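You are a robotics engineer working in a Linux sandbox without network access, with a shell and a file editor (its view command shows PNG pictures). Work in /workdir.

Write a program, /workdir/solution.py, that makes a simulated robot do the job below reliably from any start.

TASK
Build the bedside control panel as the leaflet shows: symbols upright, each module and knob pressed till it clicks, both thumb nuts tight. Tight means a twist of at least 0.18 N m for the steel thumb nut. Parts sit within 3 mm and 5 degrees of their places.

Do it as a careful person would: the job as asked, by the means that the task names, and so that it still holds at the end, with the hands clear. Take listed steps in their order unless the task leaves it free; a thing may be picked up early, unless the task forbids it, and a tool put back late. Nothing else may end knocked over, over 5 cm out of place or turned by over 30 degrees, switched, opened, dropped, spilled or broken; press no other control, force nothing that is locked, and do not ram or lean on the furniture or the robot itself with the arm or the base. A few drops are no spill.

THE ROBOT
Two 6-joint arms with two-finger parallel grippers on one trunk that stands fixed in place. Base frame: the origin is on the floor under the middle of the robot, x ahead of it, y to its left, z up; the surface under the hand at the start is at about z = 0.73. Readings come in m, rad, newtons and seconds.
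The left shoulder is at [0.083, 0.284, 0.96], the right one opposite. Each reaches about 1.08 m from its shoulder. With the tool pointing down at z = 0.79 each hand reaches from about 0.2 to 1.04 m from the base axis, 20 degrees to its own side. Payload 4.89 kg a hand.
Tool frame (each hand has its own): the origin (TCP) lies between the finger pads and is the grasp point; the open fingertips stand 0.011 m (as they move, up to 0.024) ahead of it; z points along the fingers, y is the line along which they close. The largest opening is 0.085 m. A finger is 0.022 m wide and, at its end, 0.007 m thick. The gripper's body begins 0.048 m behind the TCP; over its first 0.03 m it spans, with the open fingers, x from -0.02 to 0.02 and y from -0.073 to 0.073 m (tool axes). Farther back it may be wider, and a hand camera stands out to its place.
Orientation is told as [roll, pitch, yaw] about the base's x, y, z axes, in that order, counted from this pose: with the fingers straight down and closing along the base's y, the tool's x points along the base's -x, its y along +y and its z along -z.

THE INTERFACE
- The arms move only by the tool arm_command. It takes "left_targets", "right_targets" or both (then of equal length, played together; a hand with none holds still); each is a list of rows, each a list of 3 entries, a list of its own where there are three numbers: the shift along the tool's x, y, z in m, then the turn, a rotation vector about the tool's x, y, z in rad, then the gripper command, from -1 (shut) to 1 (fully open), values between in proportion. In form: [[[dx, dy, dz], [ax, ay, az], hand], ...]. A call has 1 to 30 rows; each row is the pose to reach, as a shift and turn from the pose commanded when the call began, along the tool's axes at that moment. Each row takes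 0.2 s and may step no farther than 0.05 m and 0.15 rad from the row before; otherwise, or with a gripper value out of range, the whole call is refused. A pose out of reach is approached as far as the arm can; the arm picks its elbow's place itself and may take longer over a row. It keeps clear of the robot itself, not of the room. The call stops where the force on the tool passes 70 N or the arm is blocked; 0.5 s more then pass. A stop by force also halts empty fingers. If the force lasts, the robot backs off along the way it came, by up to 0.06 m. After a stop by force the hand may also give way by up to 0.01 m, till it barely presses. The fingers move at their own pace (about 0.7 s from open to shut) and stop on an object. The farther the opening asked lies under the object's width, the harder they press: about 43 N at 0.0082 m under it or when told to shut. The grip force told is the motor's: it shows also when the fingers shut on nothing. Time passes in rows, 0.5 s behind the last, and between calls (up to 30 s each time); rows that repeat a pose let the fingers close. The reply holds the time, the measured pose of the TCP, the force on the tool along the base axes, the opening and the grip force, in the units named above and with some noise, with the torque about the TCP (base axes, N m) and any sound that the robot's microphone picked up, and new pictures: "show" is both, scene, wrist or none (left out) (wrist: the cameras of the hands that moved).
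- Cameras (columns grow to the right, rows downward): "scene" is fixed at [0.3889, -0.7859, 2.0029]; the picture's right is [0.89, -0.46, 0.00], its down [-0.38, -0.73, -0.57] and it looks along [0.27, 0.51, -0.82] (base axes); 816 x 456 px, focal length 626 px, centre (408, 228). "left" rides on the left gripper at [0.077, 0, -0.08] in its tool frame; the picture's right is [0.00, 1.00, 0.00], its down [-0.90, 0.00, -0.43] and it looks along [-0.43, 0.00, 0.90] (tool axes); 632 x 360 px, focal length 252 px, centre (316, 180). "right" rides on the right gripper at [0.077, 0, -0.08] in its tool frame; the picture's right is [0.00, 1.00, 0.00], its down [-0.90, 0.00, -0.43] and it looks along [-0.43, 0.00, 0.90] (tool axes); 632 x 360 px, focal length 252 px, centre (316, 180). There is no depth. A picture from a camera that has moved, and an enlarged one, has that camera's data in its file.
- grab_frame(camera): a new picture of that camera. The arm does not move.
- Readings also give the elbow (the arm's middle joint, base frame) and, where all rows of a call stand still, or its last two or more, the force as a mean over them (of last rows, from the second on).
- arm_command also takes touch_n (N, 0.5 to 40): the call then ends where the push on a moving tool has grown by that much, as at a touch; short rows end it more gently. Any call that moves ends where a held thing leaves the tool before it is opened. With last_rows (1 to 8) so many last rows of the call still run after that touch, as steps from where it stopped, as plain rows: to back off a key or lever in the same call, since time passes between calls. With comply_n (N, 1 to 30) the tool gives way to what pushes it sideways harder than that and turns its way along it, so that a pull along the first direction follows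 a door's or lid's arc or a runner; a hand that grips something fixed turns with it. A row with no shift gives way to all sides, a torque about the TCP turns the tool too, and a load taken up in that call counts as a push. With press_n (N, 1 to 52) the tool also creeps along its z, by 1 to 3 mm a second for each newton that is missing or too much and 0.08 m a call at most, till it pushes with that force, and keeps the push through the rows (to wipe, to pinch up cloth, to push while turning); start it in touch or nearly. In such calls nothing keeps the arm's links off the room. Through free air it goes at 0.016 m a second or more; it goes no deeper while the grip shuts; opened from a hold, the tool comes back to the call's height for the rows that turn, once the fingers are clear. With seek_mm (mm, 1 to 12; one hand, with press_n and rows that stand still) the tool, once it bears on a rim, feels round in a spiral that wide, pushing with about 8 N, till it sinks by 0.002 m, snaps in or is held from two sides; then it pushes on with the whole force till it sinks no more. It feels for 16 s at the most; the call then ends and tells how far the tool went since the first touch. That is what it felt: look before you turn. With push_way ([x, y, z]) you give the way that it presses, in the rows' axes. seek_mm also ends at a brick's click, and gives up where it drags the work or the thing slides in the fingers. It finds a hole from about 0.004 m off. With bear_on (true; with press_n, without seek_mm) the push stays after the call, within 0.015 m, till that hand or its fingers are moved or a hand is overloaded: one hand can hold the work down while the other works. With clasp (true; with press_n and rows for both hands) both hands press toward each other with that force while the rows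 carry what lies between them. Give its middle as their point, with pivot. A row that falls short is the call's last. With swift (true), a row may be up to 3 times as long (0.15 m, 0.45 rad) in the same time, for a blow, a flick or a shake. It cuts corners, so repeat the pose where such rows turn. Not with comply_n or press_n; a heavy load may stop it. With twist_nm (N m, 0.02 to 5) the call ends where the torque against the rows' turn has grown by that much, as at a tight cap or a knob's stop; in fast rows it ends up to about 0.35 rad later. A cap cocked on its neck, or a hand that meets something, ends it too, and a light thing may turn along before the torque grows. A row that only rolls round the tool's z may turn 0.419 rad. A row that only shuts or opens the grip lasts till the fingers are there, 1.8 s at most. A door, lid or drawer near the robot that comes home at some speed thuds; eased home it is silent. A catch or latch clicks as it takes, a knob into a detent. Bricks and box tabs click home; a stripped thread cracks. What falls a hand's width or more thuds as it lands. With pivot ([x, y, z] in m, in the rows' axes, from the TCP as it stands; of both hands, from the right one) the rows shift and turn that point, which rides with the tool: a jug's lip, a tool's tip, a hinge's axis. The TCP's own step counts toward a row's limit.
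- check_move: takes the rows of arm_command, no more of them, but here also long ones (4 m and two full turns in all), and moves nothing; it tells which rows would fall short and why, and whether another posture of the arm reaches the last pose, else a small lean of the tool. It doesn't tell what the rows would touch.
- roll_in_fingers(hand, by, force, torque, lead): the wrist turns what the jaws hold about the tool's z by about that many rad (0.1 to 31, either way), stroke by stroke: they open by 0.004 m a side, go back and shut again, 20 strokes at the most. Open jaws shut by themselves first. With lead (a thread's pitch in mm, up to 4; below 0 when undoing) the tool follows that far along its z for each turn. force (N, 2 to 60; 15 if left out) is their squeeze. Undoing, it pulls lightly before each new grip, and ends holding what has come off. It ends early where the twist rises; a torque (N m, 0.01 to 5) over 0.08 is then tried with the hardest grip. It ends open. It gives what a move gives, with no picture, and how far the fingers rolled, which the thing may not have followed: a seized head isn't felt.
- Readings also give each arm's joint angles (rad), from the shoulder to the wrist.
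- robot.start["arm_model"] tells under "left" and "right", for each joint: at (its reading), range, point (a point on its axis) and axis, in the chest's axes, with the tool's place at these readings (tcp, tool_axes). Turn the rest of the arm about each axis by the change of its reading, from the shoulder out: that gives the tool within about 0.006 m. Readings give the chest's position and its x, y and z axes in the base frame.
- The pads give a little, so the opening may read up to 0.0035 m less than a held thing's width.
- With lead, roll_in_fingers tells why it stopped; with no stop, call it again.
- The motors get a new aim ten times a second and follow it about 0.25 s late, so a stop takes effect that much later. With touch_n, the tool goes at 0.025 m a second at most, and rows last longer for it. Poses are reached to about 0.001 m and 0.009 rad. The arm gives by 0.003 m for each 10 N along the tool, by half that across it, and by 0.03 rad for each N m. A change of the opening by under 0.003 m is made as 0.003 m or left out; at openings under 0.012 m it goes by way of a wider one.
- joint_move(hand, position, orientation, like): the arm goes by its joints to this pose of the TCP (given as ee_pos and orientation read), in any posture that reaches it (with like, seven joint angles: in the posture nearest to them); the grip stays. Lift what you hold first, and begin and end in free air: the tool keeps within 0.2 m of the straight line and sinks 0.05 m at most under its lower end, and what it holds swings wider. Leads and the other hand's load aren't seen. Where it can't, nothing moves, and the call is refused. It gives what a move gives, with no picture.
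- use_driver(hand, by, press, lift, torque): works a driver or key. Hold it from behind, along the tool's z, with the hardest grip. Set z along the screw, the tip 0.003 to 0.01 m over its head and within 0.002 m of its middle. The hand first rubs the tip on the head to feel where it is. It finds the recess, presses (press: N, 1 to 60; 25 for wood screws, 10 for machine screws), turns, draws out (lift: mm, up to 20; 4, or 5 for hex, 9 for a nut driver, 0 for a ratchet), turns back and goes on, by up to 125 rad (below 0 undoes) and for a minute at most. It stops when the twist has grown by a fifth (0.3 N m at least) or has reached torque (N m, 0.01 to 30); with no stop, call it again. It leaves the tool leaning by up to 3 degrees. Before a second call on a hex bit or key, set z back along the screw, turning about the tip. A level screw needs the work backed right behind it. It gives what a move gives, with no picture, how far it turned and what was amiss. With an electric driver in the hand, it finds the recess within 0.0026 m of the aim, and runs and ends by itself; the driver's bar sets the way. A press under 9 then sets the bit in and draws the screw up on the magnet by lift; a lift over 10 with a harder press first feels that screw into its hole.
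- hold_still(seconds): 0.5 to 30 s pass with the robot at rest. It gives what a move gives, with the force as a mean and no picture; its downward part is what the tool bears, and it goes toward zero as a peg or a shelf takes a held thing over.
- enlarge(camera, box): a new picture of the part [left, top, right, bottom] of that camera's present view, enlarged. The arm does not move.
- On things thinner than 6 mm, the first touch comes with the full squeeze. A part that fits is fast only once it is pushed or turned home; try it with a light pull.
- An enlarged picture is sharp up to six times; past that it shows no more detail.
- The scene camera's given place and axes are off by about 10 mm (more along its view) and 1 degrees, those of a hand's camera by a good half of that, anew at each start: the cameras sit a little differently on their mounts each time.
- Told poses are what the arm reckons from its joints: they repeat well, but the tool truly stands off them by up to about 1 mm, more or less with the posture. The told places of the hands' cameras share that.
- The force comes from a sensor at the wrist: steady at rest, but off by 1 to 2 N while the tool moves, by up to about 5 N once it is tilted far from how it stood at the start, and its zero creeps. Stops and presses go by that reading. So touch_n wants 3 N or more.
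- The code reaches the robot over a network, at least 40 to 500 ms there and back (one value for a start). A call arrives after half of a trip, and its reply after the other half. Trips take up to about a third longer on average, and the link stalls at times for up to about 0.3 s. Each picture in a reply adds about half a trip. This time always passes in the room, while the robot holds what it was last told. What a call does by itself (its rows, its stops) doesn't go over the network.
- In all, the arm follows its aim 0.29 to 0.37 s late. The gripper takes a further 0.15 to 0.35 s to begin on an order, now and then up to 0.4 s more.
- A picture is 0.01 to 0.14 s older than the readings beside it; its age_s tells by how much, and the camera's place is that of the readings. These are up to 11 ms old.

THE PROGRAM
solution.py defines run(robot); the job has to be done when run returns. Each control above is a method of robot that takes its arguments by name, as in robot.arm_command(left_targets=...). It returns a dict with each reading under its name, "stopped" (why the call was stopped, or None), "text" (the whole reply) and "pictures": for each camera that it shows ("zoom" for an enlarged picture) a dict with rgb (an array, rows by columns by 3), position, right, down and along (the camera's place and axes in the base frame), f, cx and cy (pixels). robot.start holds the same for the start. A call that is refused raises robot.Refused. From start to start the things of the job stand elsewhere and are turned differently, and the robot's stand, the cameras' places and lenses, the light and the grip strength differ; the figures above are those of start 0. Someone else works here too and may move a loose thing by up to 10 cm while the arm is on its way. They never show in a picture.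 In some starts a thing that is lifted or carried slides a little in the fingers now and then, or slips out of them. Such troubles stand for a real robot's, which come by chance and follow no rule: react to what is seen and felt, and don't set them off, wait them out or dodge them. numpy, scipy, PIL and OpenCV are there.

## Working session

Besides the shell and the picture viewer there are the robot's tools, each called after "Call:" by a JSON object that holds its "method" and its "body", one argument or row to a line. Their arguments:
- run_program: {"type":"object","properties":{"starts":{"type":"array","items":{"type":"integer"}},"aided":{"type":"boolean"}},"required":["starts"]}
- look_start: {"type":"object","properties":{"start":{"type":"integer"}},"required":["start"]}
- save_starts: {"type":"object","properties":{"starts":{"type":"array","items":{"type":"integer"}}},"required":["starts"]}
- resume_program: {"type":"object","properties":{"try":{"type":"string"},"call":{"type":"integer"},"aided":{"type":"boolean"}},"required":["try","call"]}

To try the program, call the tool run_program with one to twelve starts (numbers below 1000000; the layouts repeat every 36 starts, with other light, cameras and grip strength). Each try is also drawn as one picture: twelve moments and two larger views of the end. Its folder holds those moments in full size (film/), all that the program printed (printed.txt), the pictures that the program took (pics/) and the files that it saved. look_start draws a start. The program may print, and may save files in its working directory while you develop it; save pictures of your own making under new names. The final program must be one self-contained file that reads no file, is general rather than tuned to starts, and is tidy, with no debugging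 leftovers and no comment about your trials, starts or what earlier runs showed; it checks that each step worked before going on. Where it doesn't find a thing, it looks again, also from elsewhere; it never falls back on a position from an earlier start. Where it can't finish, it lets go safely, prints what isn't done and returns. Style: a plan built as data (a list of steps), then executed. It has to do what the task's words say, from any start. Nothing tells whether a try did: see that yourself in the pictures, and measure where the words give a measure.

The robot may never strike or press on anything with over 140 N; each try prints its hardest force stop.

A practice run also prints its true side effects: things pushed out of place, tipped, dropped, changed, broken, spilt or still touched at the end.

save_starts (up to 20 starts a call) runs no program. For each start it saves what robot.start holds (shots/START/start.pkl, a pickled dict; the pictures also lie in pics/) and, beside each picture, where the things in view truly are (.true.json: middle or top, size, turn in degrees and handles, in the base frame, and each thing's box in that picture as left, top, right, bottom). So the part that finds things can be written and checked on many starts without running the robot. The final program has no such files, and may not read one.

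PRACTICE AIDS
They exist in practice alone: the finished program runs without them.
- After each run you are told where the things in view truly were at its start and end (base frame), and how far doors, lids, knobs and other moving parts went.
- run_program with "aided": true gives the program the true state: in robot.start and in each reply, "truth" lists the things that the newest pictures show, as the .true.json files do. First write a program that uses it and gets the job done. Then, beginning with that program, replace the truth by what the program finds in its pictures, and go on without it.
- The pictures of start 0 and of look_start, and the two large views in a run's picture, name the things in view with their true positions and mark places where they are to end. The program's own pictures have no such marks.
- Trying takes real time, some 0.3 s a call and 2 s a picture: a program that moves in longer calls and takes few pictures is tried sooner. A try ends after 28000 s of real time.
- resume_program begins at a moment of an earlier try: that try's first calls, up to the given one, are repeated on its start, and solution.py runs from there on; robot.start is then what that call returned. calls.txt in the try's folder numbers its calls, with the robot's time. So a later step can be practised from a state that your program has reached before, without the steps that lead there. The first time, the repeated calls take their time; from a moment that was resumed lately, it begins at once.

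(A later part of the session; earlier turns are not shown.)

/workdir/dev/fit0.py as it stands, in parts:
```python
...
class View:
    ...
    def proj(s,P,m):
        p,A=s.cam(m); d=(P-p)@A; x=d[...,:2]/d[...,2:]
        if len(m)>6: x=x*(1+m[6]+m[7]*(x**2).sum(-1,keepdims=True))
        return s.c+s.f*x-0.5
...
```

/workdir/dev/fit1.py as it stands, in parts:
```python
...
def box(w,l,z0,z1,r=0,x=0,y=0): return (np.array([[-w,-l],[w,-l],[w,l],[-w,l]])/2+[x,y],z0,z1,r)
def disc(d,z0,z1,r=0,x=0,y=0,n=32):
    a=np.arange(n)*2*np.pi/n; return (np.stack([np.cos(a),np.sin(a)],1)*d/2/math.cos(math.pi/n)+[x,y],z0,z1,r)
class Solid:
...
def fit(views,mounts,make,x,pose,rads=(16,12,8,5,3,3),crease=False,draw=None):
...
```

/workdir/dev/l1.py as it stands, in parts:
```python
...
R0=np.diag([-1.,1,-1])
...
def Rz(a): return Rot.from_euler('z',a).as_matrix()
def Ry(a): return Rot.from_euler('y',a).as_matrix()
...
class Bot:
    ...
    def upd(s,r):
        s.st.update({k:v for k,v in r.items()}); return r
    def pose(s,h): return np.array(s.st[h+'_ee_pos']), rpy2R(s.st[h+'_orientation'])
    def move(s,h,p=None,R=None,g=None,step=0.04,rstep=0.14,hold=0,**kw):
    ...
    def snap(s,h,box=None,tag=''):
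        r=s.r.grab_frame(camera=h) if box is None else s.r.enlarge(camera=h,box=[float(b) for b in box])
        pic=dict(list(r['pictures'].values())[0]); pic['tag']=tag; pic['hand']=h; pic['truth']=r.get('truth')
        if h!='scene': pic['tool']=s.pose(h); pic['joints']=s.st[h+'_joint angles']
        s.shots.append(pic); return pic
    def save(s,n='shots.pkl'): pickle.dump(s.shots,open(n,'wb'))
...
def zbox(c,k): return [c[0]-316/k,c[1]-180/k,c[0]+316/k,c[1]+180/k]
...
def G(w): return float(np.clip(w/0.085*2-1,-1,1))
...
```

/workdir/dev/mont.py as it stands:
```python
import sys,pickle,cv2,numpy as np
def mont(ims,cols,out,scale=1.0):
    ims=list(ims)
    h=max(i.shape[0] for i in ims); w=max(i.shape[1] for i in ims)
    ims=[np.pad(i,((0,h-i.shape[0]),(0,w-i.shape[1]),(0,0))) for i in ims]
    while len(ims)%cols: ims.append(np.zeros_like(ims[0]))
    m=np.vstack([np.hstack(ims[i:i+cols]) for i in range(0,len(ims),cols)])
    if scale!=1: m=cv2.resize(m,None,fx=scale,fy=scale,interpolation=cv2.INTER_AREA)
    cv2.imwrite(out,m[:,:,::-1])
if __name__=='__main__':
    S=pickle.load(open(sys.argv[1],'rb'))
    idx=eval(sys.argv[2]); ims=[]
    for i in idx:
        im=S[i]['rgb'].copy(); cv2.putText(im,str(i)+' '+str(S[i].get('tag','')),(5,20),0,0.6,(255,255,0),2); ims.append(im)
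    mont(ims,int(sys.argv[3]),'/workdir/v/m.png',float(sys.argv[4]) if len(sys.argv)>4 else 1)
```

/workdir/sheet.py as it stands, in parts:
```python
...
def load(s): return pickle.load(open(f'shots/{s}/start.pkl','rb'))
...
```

```bash
cd /workdir; cat runs/011*/printed.txt | cut -c1-330 | tail -n +18
```

```text
right joints allow a turn about the tool's z of: [1.047, -4.887]
chest position: [-0.0001, -0.0001, 0.9599]
chest axes: [[1.0, 0.0, 0.0], [0.0, 1.0, 0.0], [0.0, 0.0, 1.0]]
stops so far: 1
grip 78.3 [0.5579, -0.1287, 0.7546] [0.0, 0.1, 0.7] [-0.02, 0.0, 0.01] 0.0245 37.9 []
lift 81.2 [0.5582, -0.1282, 0.8356] [-0.3, -0.1, -1.1] [0.01, -0.04, -0.02] 0.0245 37.8 []
touch 90.6 [0.6811, -0.1875, 0.7955] [-0.5, -0.5, -0.8] [-0.11, 0.01, -0.01] 0.0245 38.6 ["stopped in row 12 (right hand): the force on the tool changed by as much as was asked; the commanded pose now lies on the row's line, as far along as the tool got"]
[ 0.6814     -0.1876      0.80014241]
press 93.4 [0.6811, -0.1875, 0.7955] [-1.7, -0.2, 4.0] [-0.09, 0.03, 0.0] 0.0245 37.5 []
roll 124.0 [0.6817, -0.1878, 0.7945] [-0.3, 0.2, -0.6] [-0.03, -0.06, -0.01] 0.036 0.0 ['fingers rolled: 6.999', 'strokes: 4']
[0.003, -0.001, -0.717] [0.154, 0.651, 0.0, 1.653, 2.306, 1.569, 0.871]
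[]
roll 183.2 [0.6811, -0.1876, 0.793] [-0.7, 0.9, 0.2] [-0.13, -0.12, -0.02] 0.036 0.1 ['fingers rolled: 13.998', 'strokes: 6']
[0.004, 0.001, -2.143] [0.155, 0.653, 0.0, 1.655, 2.309, 1.571, 2.299]
[]
roll 250.7 [0.681, -0.1875, 0.7939] [-0.3, 0.6, -0.6] [-0.08, -0.05, 0.0] 0.036 0.0 ['fingers rolled: 13.998', 'strokes: 6']
[0.0, 0.002, -0.427] [0.155, 0.651, 0.0, 1.651, 2.302, 1.569, 0.583]
[]
roll 281.8 [0.6806, -0.1874, 0.7946] [-0.1, 0.4, -0.6] [-0.06, -0.03, 0.0] 0.0367 0.1 ['fingers rolled: 2.985', 'strokes: 4', 'stopped: the twist at the wrist rose to the torque asked for']
[0.003, 0.003, 0.485] [0.154, 0.651, 0.0, 1.649, 2.295, 1.567, -0.33]
[]
grip 285.0 [0.6806, -0.1874, 0.7946] [1.3, -0.3, -0.6] [-0.02, -0.06, -0.11] 0.0248 38.2 []
twist 287.1 [0.6805, -0.1874, 0.7946] [-1.9, -0.1, 0.9] [-0.17, -0.24, -0.18] 0.0241 37.8 ['stopped in row 7 (right hand): the torque grew by the amount asked; the commanded pose is now the measured one']
[0.005, 0.004, 0.394]
hold 288.4 [0.6805, -0.1874, 0.7946] [-1.9, 0.3, 1.0] [-0.17, -0.17, -0.02] 0.0241 38.0 []
twist 289.7 [0.6806, -0.1874, 0.7946] [0.1, 0.3, 0.1] [-0.02, -0.03, -0.22] 0.0241 38.2 ['stopped in row 3 (right hand): the torque grew by the amount asked; the commanded pose is now the measured one']
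[0.003, 0.004, 0.387]
hold 290.9 [0.6805, -0.1874, 0.7946] [1.4, -1.0, -0.1] [0.08, 0.0, -0.12] 0.0241 37.3 []
twist 292.2 [0.6805, -0.1874, 0.7946] [0.5, 0.3, -0.1] [-0.15, -0.01, -0.16] 0.0241 37.4 ['stopped in row 3 (right hand): the torque grew by the amount asked; the commanded pose is now the measured one']
[0.005, 0.004, 0.386]
hold 293.4 [0.6805, -0.1874, 0.7945] [1.6, -1.3, -0.1] [0.07, 0.13, -0.11] 0.0241 37.9 []
```

```bash
cd /workdir; awk '{printf "%s:%s:%s ", $1,$2,substr($4,1,4)}' runs/011_start22/calls.txt | tail -c 500; cat dev/l1.py > solution.py; cat >> solution.py <<'E'
def run(robot):
    b=Bot(robot); h='right'
    b.upd(robot.hold_still(seconds=0.5))
    def sh(t,r): print(t,r['right_orientation'][2],r['right_torque'],r['right_ft_force'],r['right_width'],r.get('heard'),r['stopped'])
    sh('open',b.st)
    sh('grip',b.move(h,g=-1,hold=6))
    for k in range(24):
        r=b.upd(robot.arm_command(right_targets=[[[0,0,0],[0,0,0.025],-1]]*4)); sh(k,r)
        if abs(r['right_torque'][2])>0.7: break
    sh('open',b.move(h,g=G(.04),hold=4))
E
```

```text
8:arm_ 45:78.3:arm_ 46:79.8:arm_ 47:81.2:arm_ 48:81.5:enla 49:83.4:arm_ 50:84.7:arm_ 51:85.9:arm_ 52:87.0:arm_ 53:87.3:enla 54:90.6:arm_ 55:93.4:arm_ 56:124.0:roll 57:124.2:enla 58:125.5:arm_ 59:126.7:arm_ 60:183.2:roll 61:183.6:enla 62:184.9:arm_ 63:186.0:arm_ 64:250.7:roll 65:251.0:enla 66:252.3:arm_ 67:253.4:arm_ 68:281.8:roll 69:282.1:enla 70:285.0:arm_ 71:287.1:arm_ 72:288.4:hold 73:289.7:arm_ 74:290.9:hold 75:292.2:arm_ 76:293.4:hold 77:295.8:arm_ 78:297.2:arm_ 79:298.3:arm_ 80:298.6:enla 
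```

Call:
{"method": "resume_program", "body": {
  "try": "runs/011_start22",
  "call": 68
}}

```text
start 22: the program ran to its end; ended at 333 s after 27 calls; force stops 0; side effects: none; picture: runs/012_start22/film.png
truly, at the start (base frame, m): bedside panel base middle [0.682, -0.068, 0.752], turned -90.0 degrees; face plate middle [0.734, -0.472, 0.743], turned -34.0 degrees; reading lamp switch middle [0.829, -0.046, 0.741], turned -3.0 degrees; ceiling light switch middle [0.467, 0.273, 0.741], turned 96.0 degrees; master switch middle [0.745, 0.229, 0.741], turned 147.0 degrees; night light switch middle [0.834, 0.269, 0.741], turned 73.0 degrees; privacy switch middle [0.543, -0.038, 0.741], turned -89.0 degrees; maid call switch middle [0.611, 0.106, 0.741], turned 81.0 degrees; ceiling light switch middle [0.534, 0.363, 0.741], turned -11.0 degrees; reading lamp switch middle [0.666, 0.159, 0.741], turned -73.0 degrees; thermostat module middle [0.726, 0.301, 0.748], turned 23.0 degrees; thermostat knob middle [0.659, -0.294, 0.738], turned 86.0 degrees; socket module middle [0.823, -0.189, 0.744], turned 44.0 degrees; charger module middle [0.57, 0.224, 0.744], turned 5.0 degrees; fan speed module middle [0.884, 0.152, 0.748], turned -88.0 degrees; fan speed knob middle [0.714, -0.259, 0.738], turned 130.0 degrees
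truly, at the end (base frame, m): bedside panel base middle [0.681, -0.067, 0.752], turned -90.0 degrees; face plate middle [0.681, -0.067, 0.769], turned -90.0 degrees; reading lamp switch middle [0.829, -0.046, 0.741], turned -3.0 degrees; ceiling light switch middle [0.467, 0.273, 0.741], turned 96.0 degrees; master switch middle [0.745, 0.229, 0.741], turned 147.0 degrees; night light switch middle [0.834, 0.269, 0.741], turned 73.0 degrees; privacy switch middle [0.543, -0.038, 0.741], turned -89.0 degrees; maid call switch middle [0.611, 0.106, 0.741], turned 81.0 degrees; ceiling light switch middle [0.534, 0.363, 0.741], turned -11.0 degrees; reading lamp switch middle [0.666, 0.159, 0.741], turned -73.0 degrees; thermostat module middle [0.716, 0.009, 0.76], turned -91.0 degrees; thermostat knob middle [0.659, -0.294, 0.738], turned 86.0 degrees; socket module middle [0.823, -0.189, 0.744], turned 44.0 degrees; charger module middle [0.57, 0.224, 0.744], turned 5.0 degrees; fan speed module middle [0.884, 0.152, 0.748], turned -88.0 degrees; fan speed knob middle [0.714, -0.259, 0.738], turned 130.0 degrees
open 0.485 [-0.05, -0.04, -0.01] [-0.2, 0.3, -0.5] 0.0367 None None
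grip 0.482 [-0.2, -0.15, -0.09] [-1.8, 0.5, 0.9] 0.0248 None None
0 0.461 [-0.06, -0.13, -0.07] [-0.9, -0.2, 0.3] 0.0248 None None
1 0.431 [0.13, 0.04, -0.14] [1.0, -0.2, -0.7] 0.0245 None None
2 0.414 [-0.19, -0.24, 0.01] [-2.0, 0.6, 0.2] 0.0245 None None
3 0.389 [-0.02, -0.02, 0.09] [1.5, -0.9, -0.8] 0.0241 None None
4 0.365 [-0.09, -0.19, 0.13] [0.0, -1.0, 0.1] 0.0241 None None
5 0.342 [-0.13, -0.11, 0.16] [0.5, 0.4, 0.3] 0.0241 None None
6 0.319 [0.12, 0.01, 0.09] [-0.4, -1.5, 1.5] 0.0241 None None
7 0.29 [-0.25, -0.14, 0.17] [-0.7, -0.4, -0.1] 0.0241 None None
8 0.267 [0.23, -0.17, 0.08] [-1.1, -0.8, -0.4] 0.0241 None None
9 0.243 [-0.29, -0.16, 0.26] [-0.1, 1.3, -0.2] 0.0241 None None
10 0.22 [-0.23, 0.03, 0.18] [0.1, -0.5, -0.2] 0.0241 None None
11 0.194 [-0.34, -0.07, 0.26] [0.1, 0.2, 0.0] 0.0245 None None
12 0.169 [-0.21, 0.02, 0.25] [0.5, -0.5, -0.6] 0.0245 None None
13 0.149 [-0.31, 0.04, 0.3] [1.2, 0.4, -0.4] 0.0245 None None
14 0.118 [0.27, -0.1, 0.21] [-0.8, -0.6, 0.7] 0.0245 None None
15 0.098 [0.17, -0.13, 0.3] [-0.1, 0.5, -0.2] 0.0245 None None
16 0.07 [-0.36, 0.06, 0.33] [0.8, 0.5, -0.4] 0.0245 None None
17 0.049 [0.24, -0.09, 0.28] [-0.1, -0.2, -0.5] 0.0245 None None
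18 0.023 [0.18, 0.01, 0.21] [-1.4, -1.3, 0.9] 0.0245 None None
19 -0.004 [-0.24, 0.1, 0.37] [0.4, -0.4, -0.7] 0.0245 None None
20 -0.032 [-0.22, 0.03, 0.34] [1.1, 0.6, 0.2] 0.0245 None None
21 -0.049 [0.19, -0.15, 0.37] [-0.9, 0.0, 0.1] 0.0245 None None
22 -0.075 [0.23, -0.2, 0.31] [-2.1, -0.7, -0.2] 0.0248 None None
23 -0.101 [-0.14, -0.07, 0.39] [-0.5, -0.7, -0.1] 0.0248 None None
open -0.111 [0.04, -0.13, -0.02] [-0.9, -0.3, -0.4] 0.0409 None None
```

```bash
cd /workdir; cat dev/l1.py > solution.py; cat >> solution.py <<'E'
def run(robot):
    b=Bot(robot); h='right'
    b.upd(robot.hold_still(seconds=0.5))
    def sh(t,r): print(t,r['right_orientation'][2],r['right_torque'],r['right_ft_force'],r['right_width'],r.get('heard'),r['stopped'])
    b.snap(h,zbox((316,215),6))
    sh('grip',b.move(h,g=-1,hold=4))
    for k in range(14):
        b.snap(h,zbox((316,215),6))
        r=b.upd(robot.arm_command(right_targets=[[[0,0,0],[0,0,0.05],-1],[[0,0,0],[0,0,0.1],-1]])); sh(k,r)
        if abs(r['right_torque'][2])>0.9: break
    b.snap(h,zbox((316,215),6))
    sh('open',b.move(h,g=G(.04),hold=2))
    b.snap(h,zbox((316,215),6))
    b.save()
E
```

```text
(no output)
```

Call:
{"method": "resume_program", "body": {
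  "try": "runs/011_start22",
  "call": 68
}}

```text
start 22: the program ran to its end; ended at 314 s after 34 calls; force stops 0; side effects: none; picture: runs/013_start22/film.png
truly, at the start (base frame, m): bedside panel base middle [0.682, -0.068, 0.752], turned -90.0 degrees; face plate middle [0.734, -0.472, 0.743], turned -34.0 degrees; reading lamp switch middle [0.829, -0.046, 0.741], turned -3.0 degrees; ceiling light switch middle [0.467, 0.273, 0.741], turned 96.0 degrees; master switch middle [0.745, 0.229, 0.741], turned 147.0 degrees; night light switch middle [0.834, 0.269, 0.741], turned 73.0 degrees; privacy switch middle [0.543, -0.038, 0.741], turned -89.0 degrees; maid call switch middle [0.611, 0.106, 0.741], turned 81.0 degrees; ceiling light switch middle [0.534, 0.363, 0.741], turned -11.0 degrees; reading lamp switch middle [0.666, 0.159, 0.741], turned -73.0 degrees; thermostat module middle [0.726, 0.301, 0.748], turned 23.0 degrees; thermostat knob middle [0.659, -0.294, 0.738], turned 86.0 degrees; socket module middle [0.823, -0.189, 0.744], turned 44.0 degrees; charger module middle [0.57, 0.224, 0.744], turned 5.0 degrees; fan speed module middle [0.884, 0.152, 0.748], turned -88.0 degrees; fan speed knob middle [0.714, -0.259, 0.738], turned 130.0 degrees
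truly, at the end (base frame, m): bedside panel base middle [0.681, -0.067, 0.752], turned -90.0 degrees; face plate middle [0.681, -0.067, 0.769], turned -90.0 degrees; reading lamp switch middle [0.829, -0.046, 0.741], turned -3.0 degrees; ceiling light switch middle [0.467, 0.273, 0.741], turned 96.0 degrees; master switch middle [0.745, 0.229, 0.741], turned 147.0 degrees; night light switch middle [0.834, 0.269, 0.741], turned 73.0 degrees; privacy switch middle [0.543, -0.038, 0.741], turned -89.0 degrees; maid call switch middle [0.611, 0.106, 0.741], turned 81.0 degrees; ceiling light switch middle [0.534, 0.363, 0.741], turned -11.0 degrees; reading lamp switch middle [0.666, 0.159, 0.741], turned -73.0 degrees; thermostat module middle [0.716, 0.009, 0.76], turned -91.0 degrees; thermostat knob middle [0.659, -0.294, 0.738], turned 86.0 degrees; socket module middle [0.823, -0.189, 0.744], turned 44.0 degrees; charger module middle [0.57, 0.224, 0.744], turned 5.0 degrees; fan speed module middle [0.884, 0.152, 0.748], turned -88.0 degrees; fan speed knob middle [0.714, -0.259, 0.738], turned 130.0 degrees
grip 0.482 [-0.21, -0.14, -0.09] [-1.8, 0.5, 0.9] 0.0248 None None
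0 0.391 [-0.07, -0.1, 0.18] [-0.5, 0.3, 0.0] 0.0241 None None
1 0.295 [-0.09, -0.06, 0.31] [0.7, 0.4, 0.1] 0.0241 None None
2 0.201 [0.09, -0.07, 0.37] [-0.8, -0.2, 0.8] 0.0241 None None
3 0.105 [-0.06, -0.02, 0.49] [1.0, 0.4, -0.5] 0.0245 None None
4 0.003 [0.07, -0.19, 0.54] [-1.5, -0.5, 0.2] 0.0245 None None
5 -0.094 [-0.11, 0.01, 0.53] [0.3, -0.4, 0.3] 0.0248 None None
6 -0.197 [0.09, -0.1, 0.43] [-1.2, -0.7, 0.9] 0.0252 None None
7 -0.298 [-0.04, 0.02, 0.35] [-0.4, -0.4, 0.6] 0.0255 None None
8 -0.401 [0.02, -0.09, 0.29] [-0.9, -0.5, 0.6] 0.0259 None None
9 -0.509 [0.06, -0.17, 0.22] [-0.9, -0.3, -0.4] 0.0255 None None
10 -0.613 [-0.06, -0.14, 0.11] [-0.7, 0.4, 0.2] 0.0255 None None
11 -0.714 [0.03, -0.16, 0.01] [-1.0, -0.2, 0.0] 0.0248 None None
12 -0.805 [0.08, -0.2, 0.22] [-0.4, 0.2, -0.5] 0.0241 None None
13 -0.895 [-0.12, 0.01, 0.55] [0.0, 1.0, -0.6] 0.0248 None None
open -0.913 [-0.07, -0.03, 0.0] [-0.1, 0.5, 0.0] 0.0409 None None
```

```bash
cd /workdir; python3 - <<'E'
import pickle,sys,numpy as np,cv2
sys.path.insert(0,'dev')
from mont import mont
S=pickle.load(open('runs/013_start22/shots.pkl','rb'))
ims=[]
for i,s in enumerate(S):
    im=(255*(s['rgb'][:,116:516]/255.)**.7).astype(np.uint8); cv2.putText(im,str(i),(5,20),0,0.7,(255,255,0),2); ims.append(im)
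mont(ims,6,'v/m.png',0.65)
E
```

```text
(no output)
```

View /workdir/v/m.png

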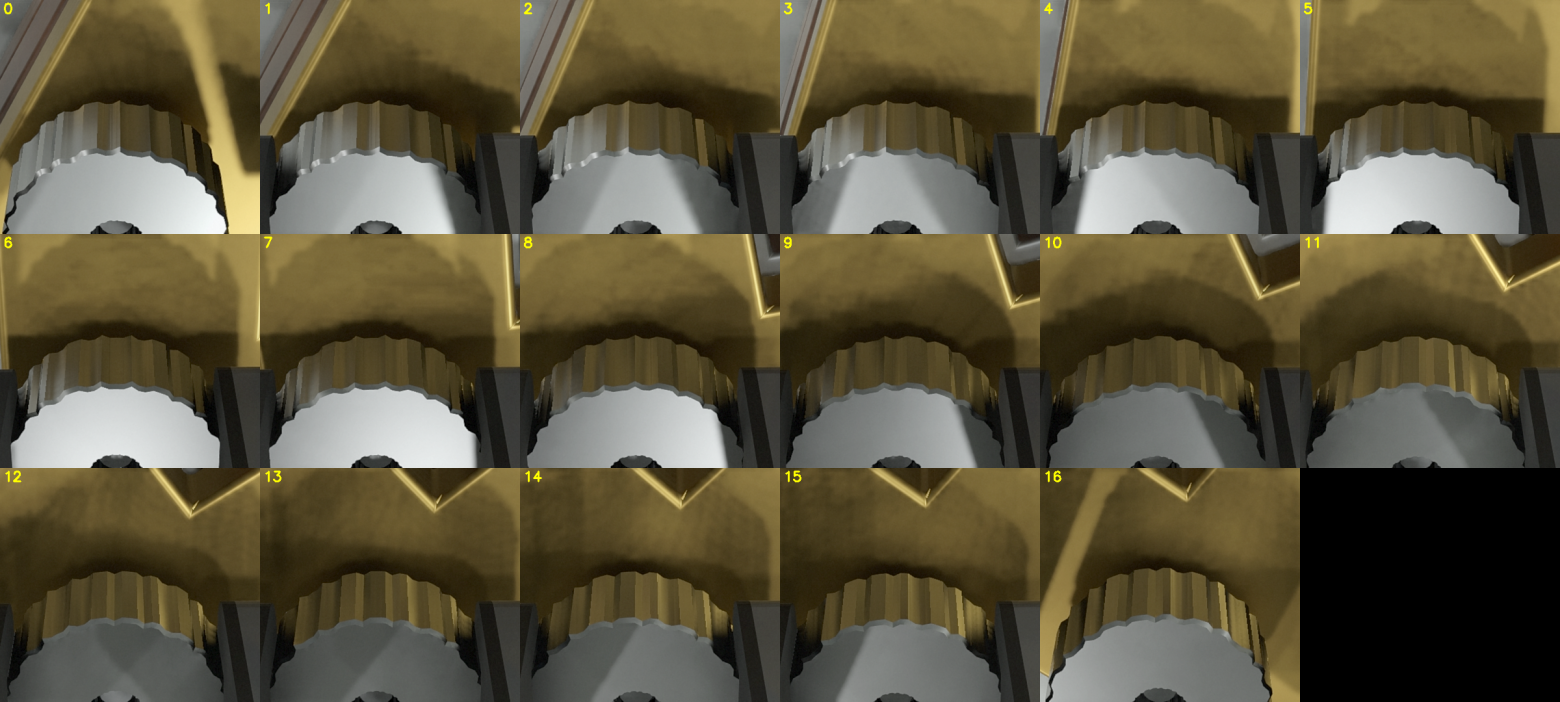

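```bash
cd /workdir; cat >> dev/l1.py <<'E'
def both(b,T,hold=2,**kw):
    D={}
    for h,(p,R) in T.items():
        p0,Ra=b.pose(h); D[h]=(Ra.T@(np.array(p)-p0),Rot.from_matrix(Ra.T@R).as_rotvec())
    n=max(1,max(int(np.ceil(max(np.linalg.norm(d)/.048,np.linalg.norm(w)/.145))) for d,w in D.values()))
    r=b.upd(b.r.arm_command(**{h+'_targets':[[(d*min(k,n)/n).tolist(),(w*min(k,n)/n).tolist(),b.g[h]] for k in range(1,n+hold+1)] for h,(d,w) in D.items()},**kw))
    for h,pic in r.get('pictures',{}).items():
        pic=dict(pic); pic.update(hand=h,tag='survey',tool=b.pose(h),width=r[h+'_width']); b.shots.append(pic)
    return r
E
cat dev/l1.py > solution.py; cat >> solution.py <<'E'
def run(robot):
    b=Bot(robot)
    for x,lean,yl,yr in ((0.44,0,0.38,-0.07),(0.44,0,0.12,-0.40),(0.64,0,0.12,-0.40),(0.64,0,0.38,-0.07),(0.84,-0.15,0.38,-0.07),(0.84,-0.15,0.12,-0.40)):
        R=Ry(lean)@R0
        r=both(b,{'left':([x,yl,1.0],R),'right':([x,yr,1.0],R)},show='wrist')
        if r['stopped']: print(r['stopped'])
    b.save()
E
```

```text
(no output)
```

Call:
{"method": "run_program", "body": {
  "starts": [0,1,5,26]
}}

```text
start 0: the program ran to its end; ended at 15 s after 6 calls; force stops 0; side effects: none; picture: runs/014_start0/film.png
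truly, at the start (base frame, m): bedside panel base middle [0.675, -0.075, 0.752], turned -113.0 degrees; face plate middle [0.834, -0.457, 0.743], turned 3.0 degrees; reading lamp switch middle [0.904, 0.159, 0.741], turned -101.0 degrees; ceiling light switch middle [0.911, 0.211, 0.741], turned -83.0 degrees; master switch middle [0.737, 0.268, 0.741], turned 61.0 degrees; night light switch middle [0.974, 0.17, 0.741], turned 143.0 degrees; privacy switch middle [0.766, 0.171, 0.741], turned -6.0 degrees; maid call switch middle [0.8, 0.426, 0.741], turned 149.0 degrees; ceiling light switch middle [0.931, 0.288, 0.741], turned -127.0 degrees; reading lamp switch middle [0.872, 0.431, 0.741], turned -128.0 degrees; thermostat module middle [1.007, 0.289, 0.748], turned -142.0 degrees; thermostat knob middle [0.662, -0.343, 0.738], turned 170.0 degrees; socket module middle [0.673, 0.169, 0.744], turned 110.0 degrees; charger module middle [0.731, 0.347, 0.744], turned -173.0 degrees; fan speed module middle [0.873, 0.079, 0.748], turned 111.0 degrees; fan speed knob middle [0.929, -0.016, 0.738], turned -107.0 degrees
truly, at the end (base frame, m): bedside panel base middle [0.675, -0.075, 0.752], turned -113.0 degrees; face plate middle [0.834, -0.457, 0.743], turned 3.0 degrees; reading lamp switch middle [0.904, 0.159, 0.741], turned -101.0 degrees; ceiling light switch middle [0.911, 0.211, 0.741], turned -83.0 degrees; master switch middle [0.737, 0.268, 0.741], turned 61.0 degrees; night light switch middle [0.974, 0.17, 0.741], turned 143.0 degrees; privacy switch middle [0.766, 0.171, 0.741], turned -6.0 degrees; maid call switch middle [0.8, 0.426, 0.741], turned 149.0 degrees; ceiling light switch middle [0.931, 0.288, 0.741], turned -127.0 degrees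; reading lamp switch middle [0.872, 0.431, 0.741], turned -128.0 degrees; thermostat module middle [1.007, 0.289, 0.748], turned -142.0 degrees; socket module middle [0.673, 0.169, 0.744], turned 110.0 degrees; charger module middle [0.731, 0.347, 0.744], turned -173.0 degrees; fan speed module middle [0.873, 0.079, 0.748], turned 111.0 degrees; fan speed knob middle [0.929, -0.016, 0.738], turned -107.0 degrees; steel thumb nut middle [0.892, -0.185, 0.737], turned -166.0 degrees

start 1: the program ran to its end; ended at 19 s after 6 calls; force stops 0; side effects: none; picture: runs/014_start1/film.png
truly, at the start (base frame, m): bedside panel base middle [0.867, 0.001, 0.752], turned -98.0 degrees; face plate middle [0.936, -0.365, 0.743], turned -130.0 degrees; reading lamp switch middle [1.002, 0.038, 0.741], turned 48.0 degrees; ceiling light switch middle [0.795, 0.467, 0.741], turned -7.0 degrees; master switch middle [0.626, 0.044, 0.741], turned -35.0 degrees; night light switch middle [0.718, 0.334, 0.741], turned 71.0 degrees; privacy switch middle [0.882, 0.533, 0.741], turned -137.0 degrees; maid call switch middle [0.884, 0.226, 0.741], turned -65.0 degrees; ceiling light switch middle [0.952, 0.421, 0.741], turned -110.0 degrees; reading lamp switch middle [0.804, 0.344, 0.741], turned -7.0 degrees; thermostat module middle [0.767, 0.262, 0.748], turned -103.0 degrees; thermostat knob middle [0.733, -0.245, 0.738], turned -15.0 degrees; socket module middle [0.722, 0.459, 0.744], turned 123.0 degrees; charger module middle [0.87, 0.39, 0.744], turned 66.0 degrees; fan speed module middle [0.996, 0.237, 0.748], turned 143.0 degrees; fan speed knob middle [0.69, 0.128, 0.738], turned -167.0 degrees
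truly, at the end (base frame, m): bedside panel base middle [0.867, 0.001, 0.752], turned -98.0 degrees; face plate middle [0.936, -0.365, 0.743], turned -130.0 degrees; reading lamp switch middle [1.002, 0.038, 0.741], turned 48.0 degrees; ceiling light switch middle [0.795, 0.467, 0.741], turned -7.0 degrees; master switch middle [0.626, 0.044, 0.741], turned -35.0 degrees; night light switch middle [0.718, 0.334, 0.741], turned 71.0 degrees; privacy switch middle [0.882, 0.533, 0.741], turned -137.0 degrees; maid call switch middle [0.884, 0.226, 0.741], turned -65.0 degrees; ceiling light switch middle [0.952, 0.421, 0.741], turned -110.0 degrees; reading lamp switch middle [0.804, 0.344, 0.741], turned -7.0 degrees; thermostat module middle [0.767, 0.262, 0.748], turned -103.0 degrees; thermostat knob middle [0.733, -0.245, 0.738], turned -15.0 degrees; socket module middle [0.722, 0.459, 0.744], turned 123.0 degrees; charger module middle [0.87, 0.39, 0.744], turned 66.0 degrees; fan speed module middle [0.996, 0.237, 0.748], turned 143.0 degrees; fan speed knob middle [0.69, 0.128, 0.738], turned -167.0 degrees

start 5: the program ran to its end; ended at 17 s after 6 calls; force stops 0; side effects: none; picture: runs/014_start5/film.png
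truly, at the start (base frame, m): bedside panel base middle [0.87, -0.023, 0.752], turned -172.0 degrees; face plate middle [0.759, -0.43, 0.743], turned -36.0 degrees; reading lamp switch middle [0.68, -0.001, 0.741], turned 168.0 degrees; ceiling light switch middle [0.759, 0.104, 0.741], turned -101.0 degrees; master switch middle [0.749, 0.246, 0.741], turned -62.0 degrees; night light switch middle [0.893, 0.271, 0.741], turned -36.0 degrees; privacy switch middle [1.045, 0.348, 0.741], turned -177.0 degrees; maid call switch middle [0.829, 0.442, 0.741], turned 28.0 degrees; ceiling light switch middle [0.827, 0.3, 0.744], turned -80.0 degrees; reading lamp switch middle [0.935, 0.359, 0.741], turned -112.0 degrees; thermostat module middle [0.648, 0.27, 0.748], turned -40.0 degrees; thermostat knob middle [0.62, -0.235, 0.738], turned 57.0 degrees; socket module middle [0.984, 0.195, 0.744], turned 34.0 degrees; charger module middle [1.005, 0.424, 0.744], turned 111.0 degrees; fan speed module middle [0.863, 0.19, 0.748], turned -164.0 degrees; fan speed knob middle [0.824, -0.205, 0.738], turned 15.0 degrees
truly, at the end (base frame, m): bedside panel base middle [0.87, -0.023, 0.752], turned -172.0 degrees; face plate middle [0.759, -0.43, 0.743], turned -36.0 degrees; reading lamp switch middle [0.68, -0.001, 0.741], turned 168.0 degrees; ceiling light switch middle [0.759, 0.104, 0.741], turned -101.0 degrees; master switch middle [0.749, 0.246, 0.741], turned -62.0 degrees; night light switch middle [0.893, 0.271, 0.741], turned -36.0 degrees; privacy switch middle [1.045, 0.348, 0.741], turned -177.0 degrees; maid call switch middle [0.829, 0.442, 0.741], turned 28.0 degrees; ceiling light switch middle [0.827, 0.3, 0.744], turned -80.0 degrees; reading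 lamp switch middle [0.935, 0.359, 0.741], turned -112.0 degrees; thermostat module middle [0.648, 0.27, 0.748], turned -40.0 degrees; thermostat knob middle [0.62, -0.235, 0.738], turned 57.0 degrees; socket module middle [0.984, 0.195, 0.744], turned 34.0 degrees; charger module middle [1.005, 0.424, 0.744], turned 111.0 degrees; fan speed module middle [0.863, 0.19, 0.748], turned -164.0 degrees; fan speed knob middle [0.824, -0.205, 0.738], turned 15.0 degrees

start 26: the program ran to its end; ended at 14 s after 6 calls; force stops 0; side effects: none; picture: runs/014_start26/film.png
truly, at the start (base frame, m): bedside panel base middle [0.723, -0.077, 0.752], turned 179.0 degrees; face plate middle [0.823, -0.387, 0.743], turned -172.0 degrees; reading lamp switch middle [0.858, 0.148, 0.741], turned -44.0 degrees; ceiling light switch middle [1.094, 0.294, 0.741], turned 137.0 degrees; master switch middle [0.619, 0.37, 0.741], turned -131.0 degrees; night light switch middle [0.635, 0.059, 0.741], turned -115.0 degrees; privacy switch middle [0.737, 0.066, 0.741], turned 114.0 degrees; maid call switch middle [0.951, -0.052, 0.741], turned -118.0 degrees; ceiling light switch middle [0.804, 0.264, 0.741], turned -33.0 degrees; reading lamp switch middle [0.59, 0.217, 0.741], turned 20.0 degrees; thermostat module middle [0.986, 0.469, 0.748], turned 52.0 degrees; thermostat knob middle [0.86, -0.234, 0.738], turned 3.0 degrees; socket module middle [0.949, 0.215, 0.744], turned 179.0 degrees; charger module middle [0.903, 0.402, 0.744], turned 2.0 degrees; fan speed module middle [0.925, -0.156, 0.748], turned -11.0 degrees; fan speed knob middle [0.95, 0.013, 0.738], turned 156.0 degrees
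truly, at the end (base frame, m): bedside panel base middle [0.723, -0.077, 0.752], turned 179.0 degrees; face plate middle [0.823, -0.387, 0.743], turned -172.0 degrees; reading lamp switch middle [0.858, 0.148, 0.741], turned -44.0 degrees; ceiling light switch middle [1.094, 0.294, 0.741], turned 137.0 degrees; master switch middle [0.619, 0.37, 0.741], turned -131.0 degrees; night light switch middle [0.635, 0.059, 0.741], turned -115.0 degrees; privacy switch middle [0.737, 0.066, 0.741], turned 114.0 degrees; maid call switch middle [0.951, -0.052, 0.741], turned -118.0 degrees; ceiling light switch middle [0.804, 0.264, 0.741], turned -33.0 degrees; reading lamp switch middle [0.59, 0.217, 0.741], turned 20.0 degrees; thermostat module middle [0.986, 0.469, 0.748], turned 52.0 degrees; thermostat knob middle [0.86, -0.234, 0.738], turned 3.0 degrees; socket module middle [0.949, 0.215, 0.744], turned 179.0 degrees; charger module middle [0.903, 0.402, 0.744], turned 2.0 degrees; fan speed module middle [0.925, -0.156, 0.748], turned -11.0 degrees; fan speed knob middle [0.95, 0.013, 0.738], turned 156.0 degrees
```

```bash
cd /workdir; ls -l --time-style=full-iso runs/*/shots.pkl runs/*/solution.py | tail -20
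```

```text
-rw-r--r-- 1 agent agent     4480 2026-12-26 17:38:45.272412757 +0000 runs/007_start22/solution.py
-rw-r--r-- 1 agent agent 38393219 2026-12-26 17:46:42.932195497 +0000 runs/008_start22/shots.pkl
-rw-r--r-- 1 agent agent     4579 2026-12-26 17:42:16.408876494 +0000 runs/008_start22/solution.py
-rw-r--r-- 1 agent agent 12047455 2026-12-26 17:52:19.732209703 +0000 runs/009_start22/shots.pkl
-rw-r--r-- 1 agent agent     5705 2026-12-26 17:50:25.878086789 +0000 runs/009_start22/solution.py
-rw-r--r-- 1 agent agent 10681136 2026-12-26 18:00:52.428231328 +0000 runs/010_start22/shots.pkl
-rw-r--r-- 1 agent agent     6026 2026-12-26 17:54:15.916237655 +0000 runs/010_start22/solution.py
-rw-r--r-- 1 agent agent  4798522 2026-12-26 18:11:13.376257518 +0000 runs/011_start22/shots.pkl
-rw-r--r-- 1 agent agent     4883 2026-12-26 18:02:28.896127971 +0000 runs/011_start22/solution.py
-rw-r--r-- 1 agent agent     3996 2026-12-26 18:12:17.845475591 +0000 runs/012_start22/solution.py
-rw-r--r-- 1 agent agent 11613952 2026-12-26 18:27:14.500298057 +0000 runs/013_start22/shots.pkl
-rw-r--r-- 1 agent agent     4141 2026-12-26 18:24:42.936157991 +0000 runs/013_start22/solution.py
-rw-r--r-- 1 agent agent  8197469 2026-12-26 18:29:28.980303729 +0000 runs/014_start0/shots.pkl
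-rw-r--r-- 1 agent agent     4459 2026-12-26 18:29:06.994732450 +0000 runs/014_start0/solution.py
-rw-r--r-- 1 agent agent  8197469 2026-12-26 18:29:30.218287961 +0000 runs/014_start1/shots.pkl
-rw-r--r-- 1 agent agent     4459 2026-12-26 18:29:06.594216973 +0000 runs/014_start1/solution.py
-rw-r--r-- 1 agent agent  8197469 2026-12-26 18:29:27.164303652 +0000 runs/014_start26/shots.pkl
-rw-r--r-- 1 agent agent     4459 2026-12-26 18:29:06.717081341 +0000 runs/014_start26/solution.py
-rw-r--r-- 1 agent agent  8197469 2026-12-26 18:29:30.138272343 +0000 runs/014_start5/shots.pkl
-rw-r--r-- 1 agent agent     4459 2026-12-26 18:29:06.089760893 +0000 runs/014_start5/solution.py
```

```bash
cd /workdir/dev; cat > orth.py <<'E'
from fit0 import *
from mont import mont
ims=[]
for st in (0,1,5,26):
    S=pickle.load(open(f'/workdir/runs/014_start{st}/shots.pkl','rb'))
    y,x=np.meshgrid(np.arange(0.85,-0.75,-.002),np.arange(1.3,0.25,-.002)); P=np.stack([x,y,x*0+0.73],-1)
    acc=np.zeros(P.shape,np.uint8); best=np.full(x.shape,9.)
    for s in S:
        v=View(s); u=v.proj(P,np.zeros(6)).astype(np.float32); im=cv2.remap(v.rgb,u[...,0],u[...,1],cv2.INTER_LINEAR)
        d=np.linalg.norm(P-v.p,axis=-1); ok=(u[...,0]>0)&(u[...,0]<631)&(u[...,1]>0)&((u[...,1]<222)|((abs(u[...,0]-316)<85)&(u[...,1]<359)))&((P-v.p)@v.A[:,2]>0)&(d<best)
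        acc[ok]=im[ok]; best[ok]=d[ok]
    for k in np.arange(-0.7,0.85,.1): cv2.putText(acc,'%.1f'%k,(int((0.85-k)/.002)-12,520),0,.4,(255,255,0)); cv2.line(acc,(int((0.85-k)/.002),500),(int((0.85-k)/.002),508),(255,255,0))
    for k in np.arange(0.3,1.3,.1): cv2.putText(acc,'-%.1f'%k,(0,int((1.3-k)/.002)+4),0,.4,(255,255,0))
    ims.append(acc)
mont(ims,2,'/workdir/v/m.png')
E
python3 orth.py
```

```text
(no output)
```

View /workdir/v/m.png

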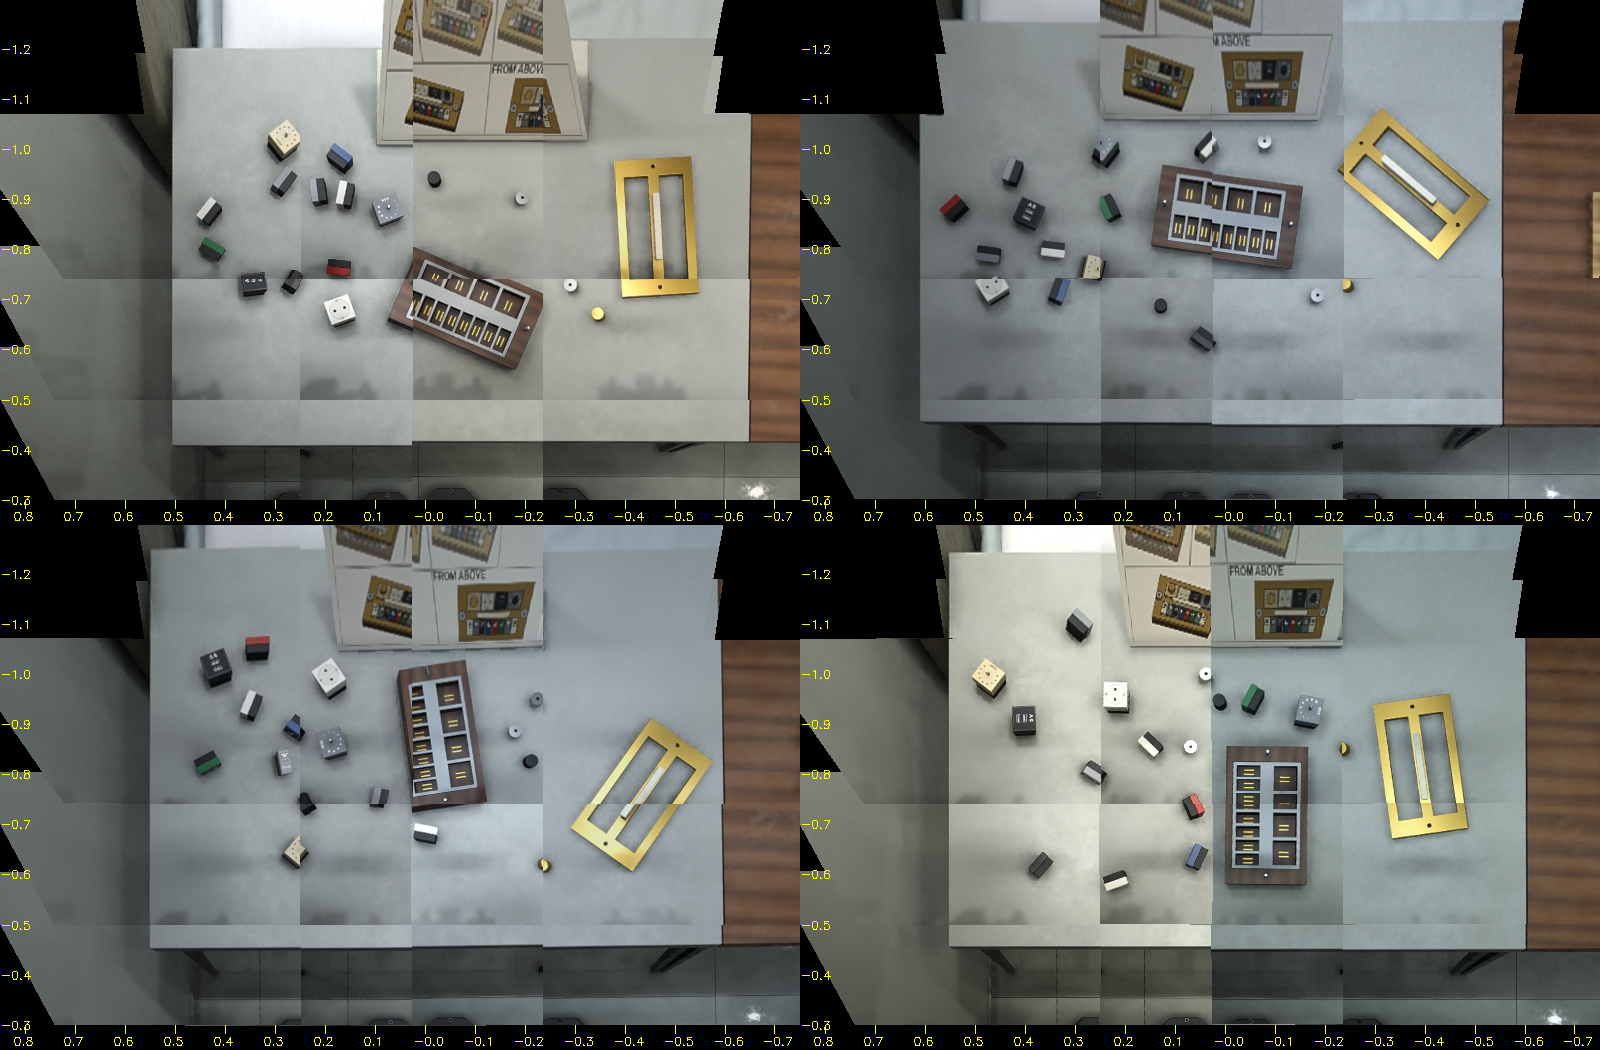

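```bash
cd /workdir/dev; cat > wall.py <<'E'
from fit0 import *
from mont import mont
S=pickle.load(open(f'/workdir/runs/014_start0/shots.pkl','rb'))
L=[s for s in S if s['hand']=='left']
ims=[]
for s in (L[0],L[3],L[4]):
    v=View(s); im=(255*(v.rgb/255.)**.7).astype(np.uint8)
    for y,c in ((0.6,(255,0,0)),(0.7,(0,255,0)),(0.8,(0,0,255))):
        for x in np.arange(0,1.5,.1):
            u=v.proj(np.array([x,y,0.]),np.zeros(6)); cv2.circle(im,(int(u[0]),int(u[1])),2,c,-1)
    ims.append(im)
# leaflet plane from feature matches
sift=cv2.SIFT_create(contrastThreshold=0.02)
for st in (0,1,5,26):
    S=pickle.load(open(f'/workdir/runs/014_start{st}/shots.pkl','rb'))
    R=[View(s) for s in S if s['hand']=='right']; a,b=R[3],R[4]
    ka,da=sift.detectAndCompute(a.rgb,None); kb,db=sift.detectAndCompute(b.rgb,None); X=[]
    for m,n in cv2.BFMatcher().knnMatch(da,db,2):
        if m.distance<.8*n.distance:
            r1=a.A@np.r_[(np.array(ka[m.queryIdx].pt)+.5-a.c)/a.f,1]; r2=b.A@np.r_[(np.array(kb[m.trainIdx].pt)+.5-b.c)/b.f,1]
            t,res,_,_=np.linalg.lstsq(np.c_[r1,-r2],b.p-a.p,rcond=None)
            if res[0]<4e-6: X.append(a.p+t[0]*r1)
    X=np.array(X); X=X[(X[:,2]>.76)&(X[:,0]>.95)&(X[:,0]<1.3)]; print(st,len(X),np.round(X[np.argsort(X[:,2])][::max(1,len(X)//5)],3).tolist())
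ims.append(R[4].rgb)
mont(ims,2,'/workdir/v/m.png')
E
python3 wall.py
```

```text
0 18 [[1.015, -0.057, 0.761], [1.024, -0.005, 0.777], [1.028, -0.04, 0.78], [1.029, -0.024, 0.788], [1.031, -0.191, 0.791], [1.033, -0.069, 0.801]]
1 19 [[0.965, 0.026, 0.761], [1.053, -0.127, 0.767], [1.06, -0.1, 0.768], [1.054, -0.033, 0.773], [1.054, -0.043, 0.79], [1.06, -0.05, 0.792], [1.065, -0.051, 0.796]]
5 1 [[1.095, 0.033, 0.777]]
26 2 [[1.073, -0.098, 0.778], [1.073, 0.071, 0.779]]
```

View /workdir/v/m.png

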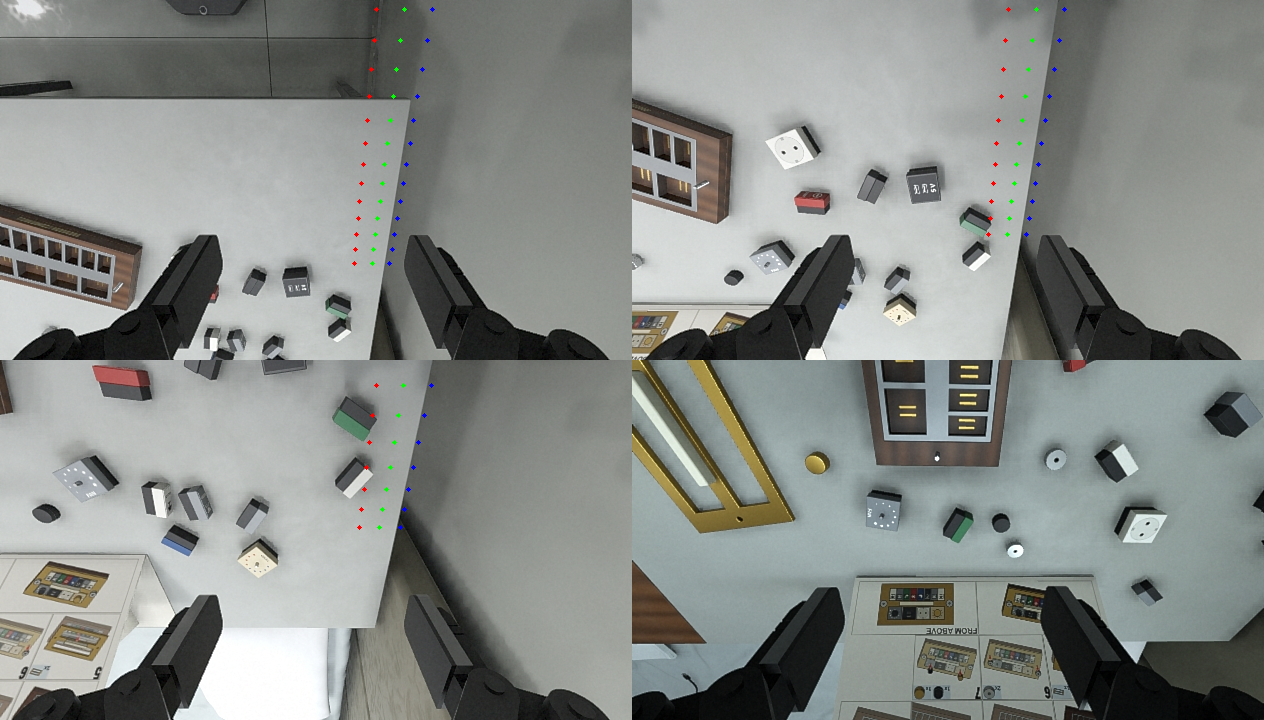

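```bash
cd /workdir/dev; cat > faces.py <<'E'
from fit1 import *
from mont import mont
np.set_printoptions(suppress=True,linewidth=200)
S=pickle.load(open('/workdir/runs/008_start22/shots.pkl','rb'))
M={h:np.load(f'/workdir/dev/m22{h}.npy')[9:] for h in ('left','right')}
ims=[]
for i in (17,0,3,7,37,11,22,45,26,30):
    s=S[i]; v=View(s); m=M[s['hand']]; c=s['thing']['centre']; yaw=np.radians(s['thing']['yaw']); sw='switch' in s['tag']
    w=.022 if sw else .048; Q=Ry(-np.pi/2) if sw else np.eye(3); z=.740 if sw else .743
    make=lambda x:Solid([box(w-(.002 if sw else .004),.042,-.014,0,.0005),box(w,.044,0,.014,.001)])
    best=None
    for dx in (-.001,0,.001):
      for dy in (-.001,0,.001):
        x,e=fit([v],[m],make,[c[0]+dx,c[1]+dy,yaw],lambda x,i:(Rz(x[2])@Q,np.array([x[0],x[1],z])),rads=(8,5,4,3),crease=True)
        if best is None or e<best[1]: best=(x,e)
    x=best[0]; print(s['tag'],np.round(x*1000,1),best[1])
    a,b=np.meshgrid(np.arange(-25,25,.16)/1e3,np.arange(25,-25,-.16)/1e3)
    P=np.stack([a,b,a*0+.014],-1)@(Rz(x[2])@Q).T+[x[0],x[1],z]; u=v.proj(P,m).astype(np.float32)
    im=cv2.remap(v.rgb,u[...,0],u[...,1],cv2.INTER_CUBIC); im=(255*(im/255.)**.6).astype(np.uint8); o=im.copy()
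    for k in range(11): q=int(round(k*5/.16)); cc=(0,255,255) if k==5 else (90,90,255); cv2.line(o,(q,0),(q,313),cc,1); cv2.line(o,(0,q),(313,q),cc,1)
    ims.append(cv2.addWeighted(im,.55,o,.45,0))
mont(ims,5,'/workdir/v/m.png')
S=pickle.load(open('/workdir/runs/007_start22/shots.pkl','rb'))
for h in ('right','left'):
    V=[View(s) for s in S if s['tag']==h]; x0=np.load(f'm22{h}.npy')
    make=lambda x:Solid([box(x[0],x[1],x[2],x[3],.0005),box(x[4],x[5],x[3],x[6]),disc(x[7],x[3],x[8],.0005,x[9],n=16),disc(x[7],x[3],x[8],.0005,-x[9],n=16)],k=14)
    x,e=fit(V,[x0[9:]]*len(V),make,[.27,.15,.729,.754,.212,.122,.755,.006,.774,.12],lambda x,i:(Rz(x0[2]),np.r_[x0[:2],0]),rads=(5,4,3,2,2),crease=True); print(np.round(x*1000,2),e)
E
python3 faces.py
```

```text
reading lamp switch [  665.4   158.5 -1265.6] 0.28405796364585795
ceiling light switch [ 466.4  271.7 1684.3] 0.2714529451927129
master switch [ 744.5  227.9 2574.1] 0.24691242605713148
night light switch [ 833.5  268.  1281.1] 0.376246885249677
privacy switch [  542.9   -38.  -1553.9] 0.521771651917333
maid call switch [ 610.9  105.3 1410.8] 0.4382457506010876
thermostat module [725.9 299.9 402.3] 0.26637714619235947
socket module [ 823.  -188.4  759.7] 0.6576646961614399
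charger module [569.6 223.3  98.4] 0.38526284831340263
fan speed module [  884.4   151.4 -1535.9] 0.19918586416234418
[269.66 149.9  732.01 755.2  211.2  123.19 755.27   4.43 774.63 119.94] 0.2661995161997102
[269.42 149.78 731.91 755.07 211.05 123.07 755.14   4.53 774.46 119.83] 0.25778548370259124
```

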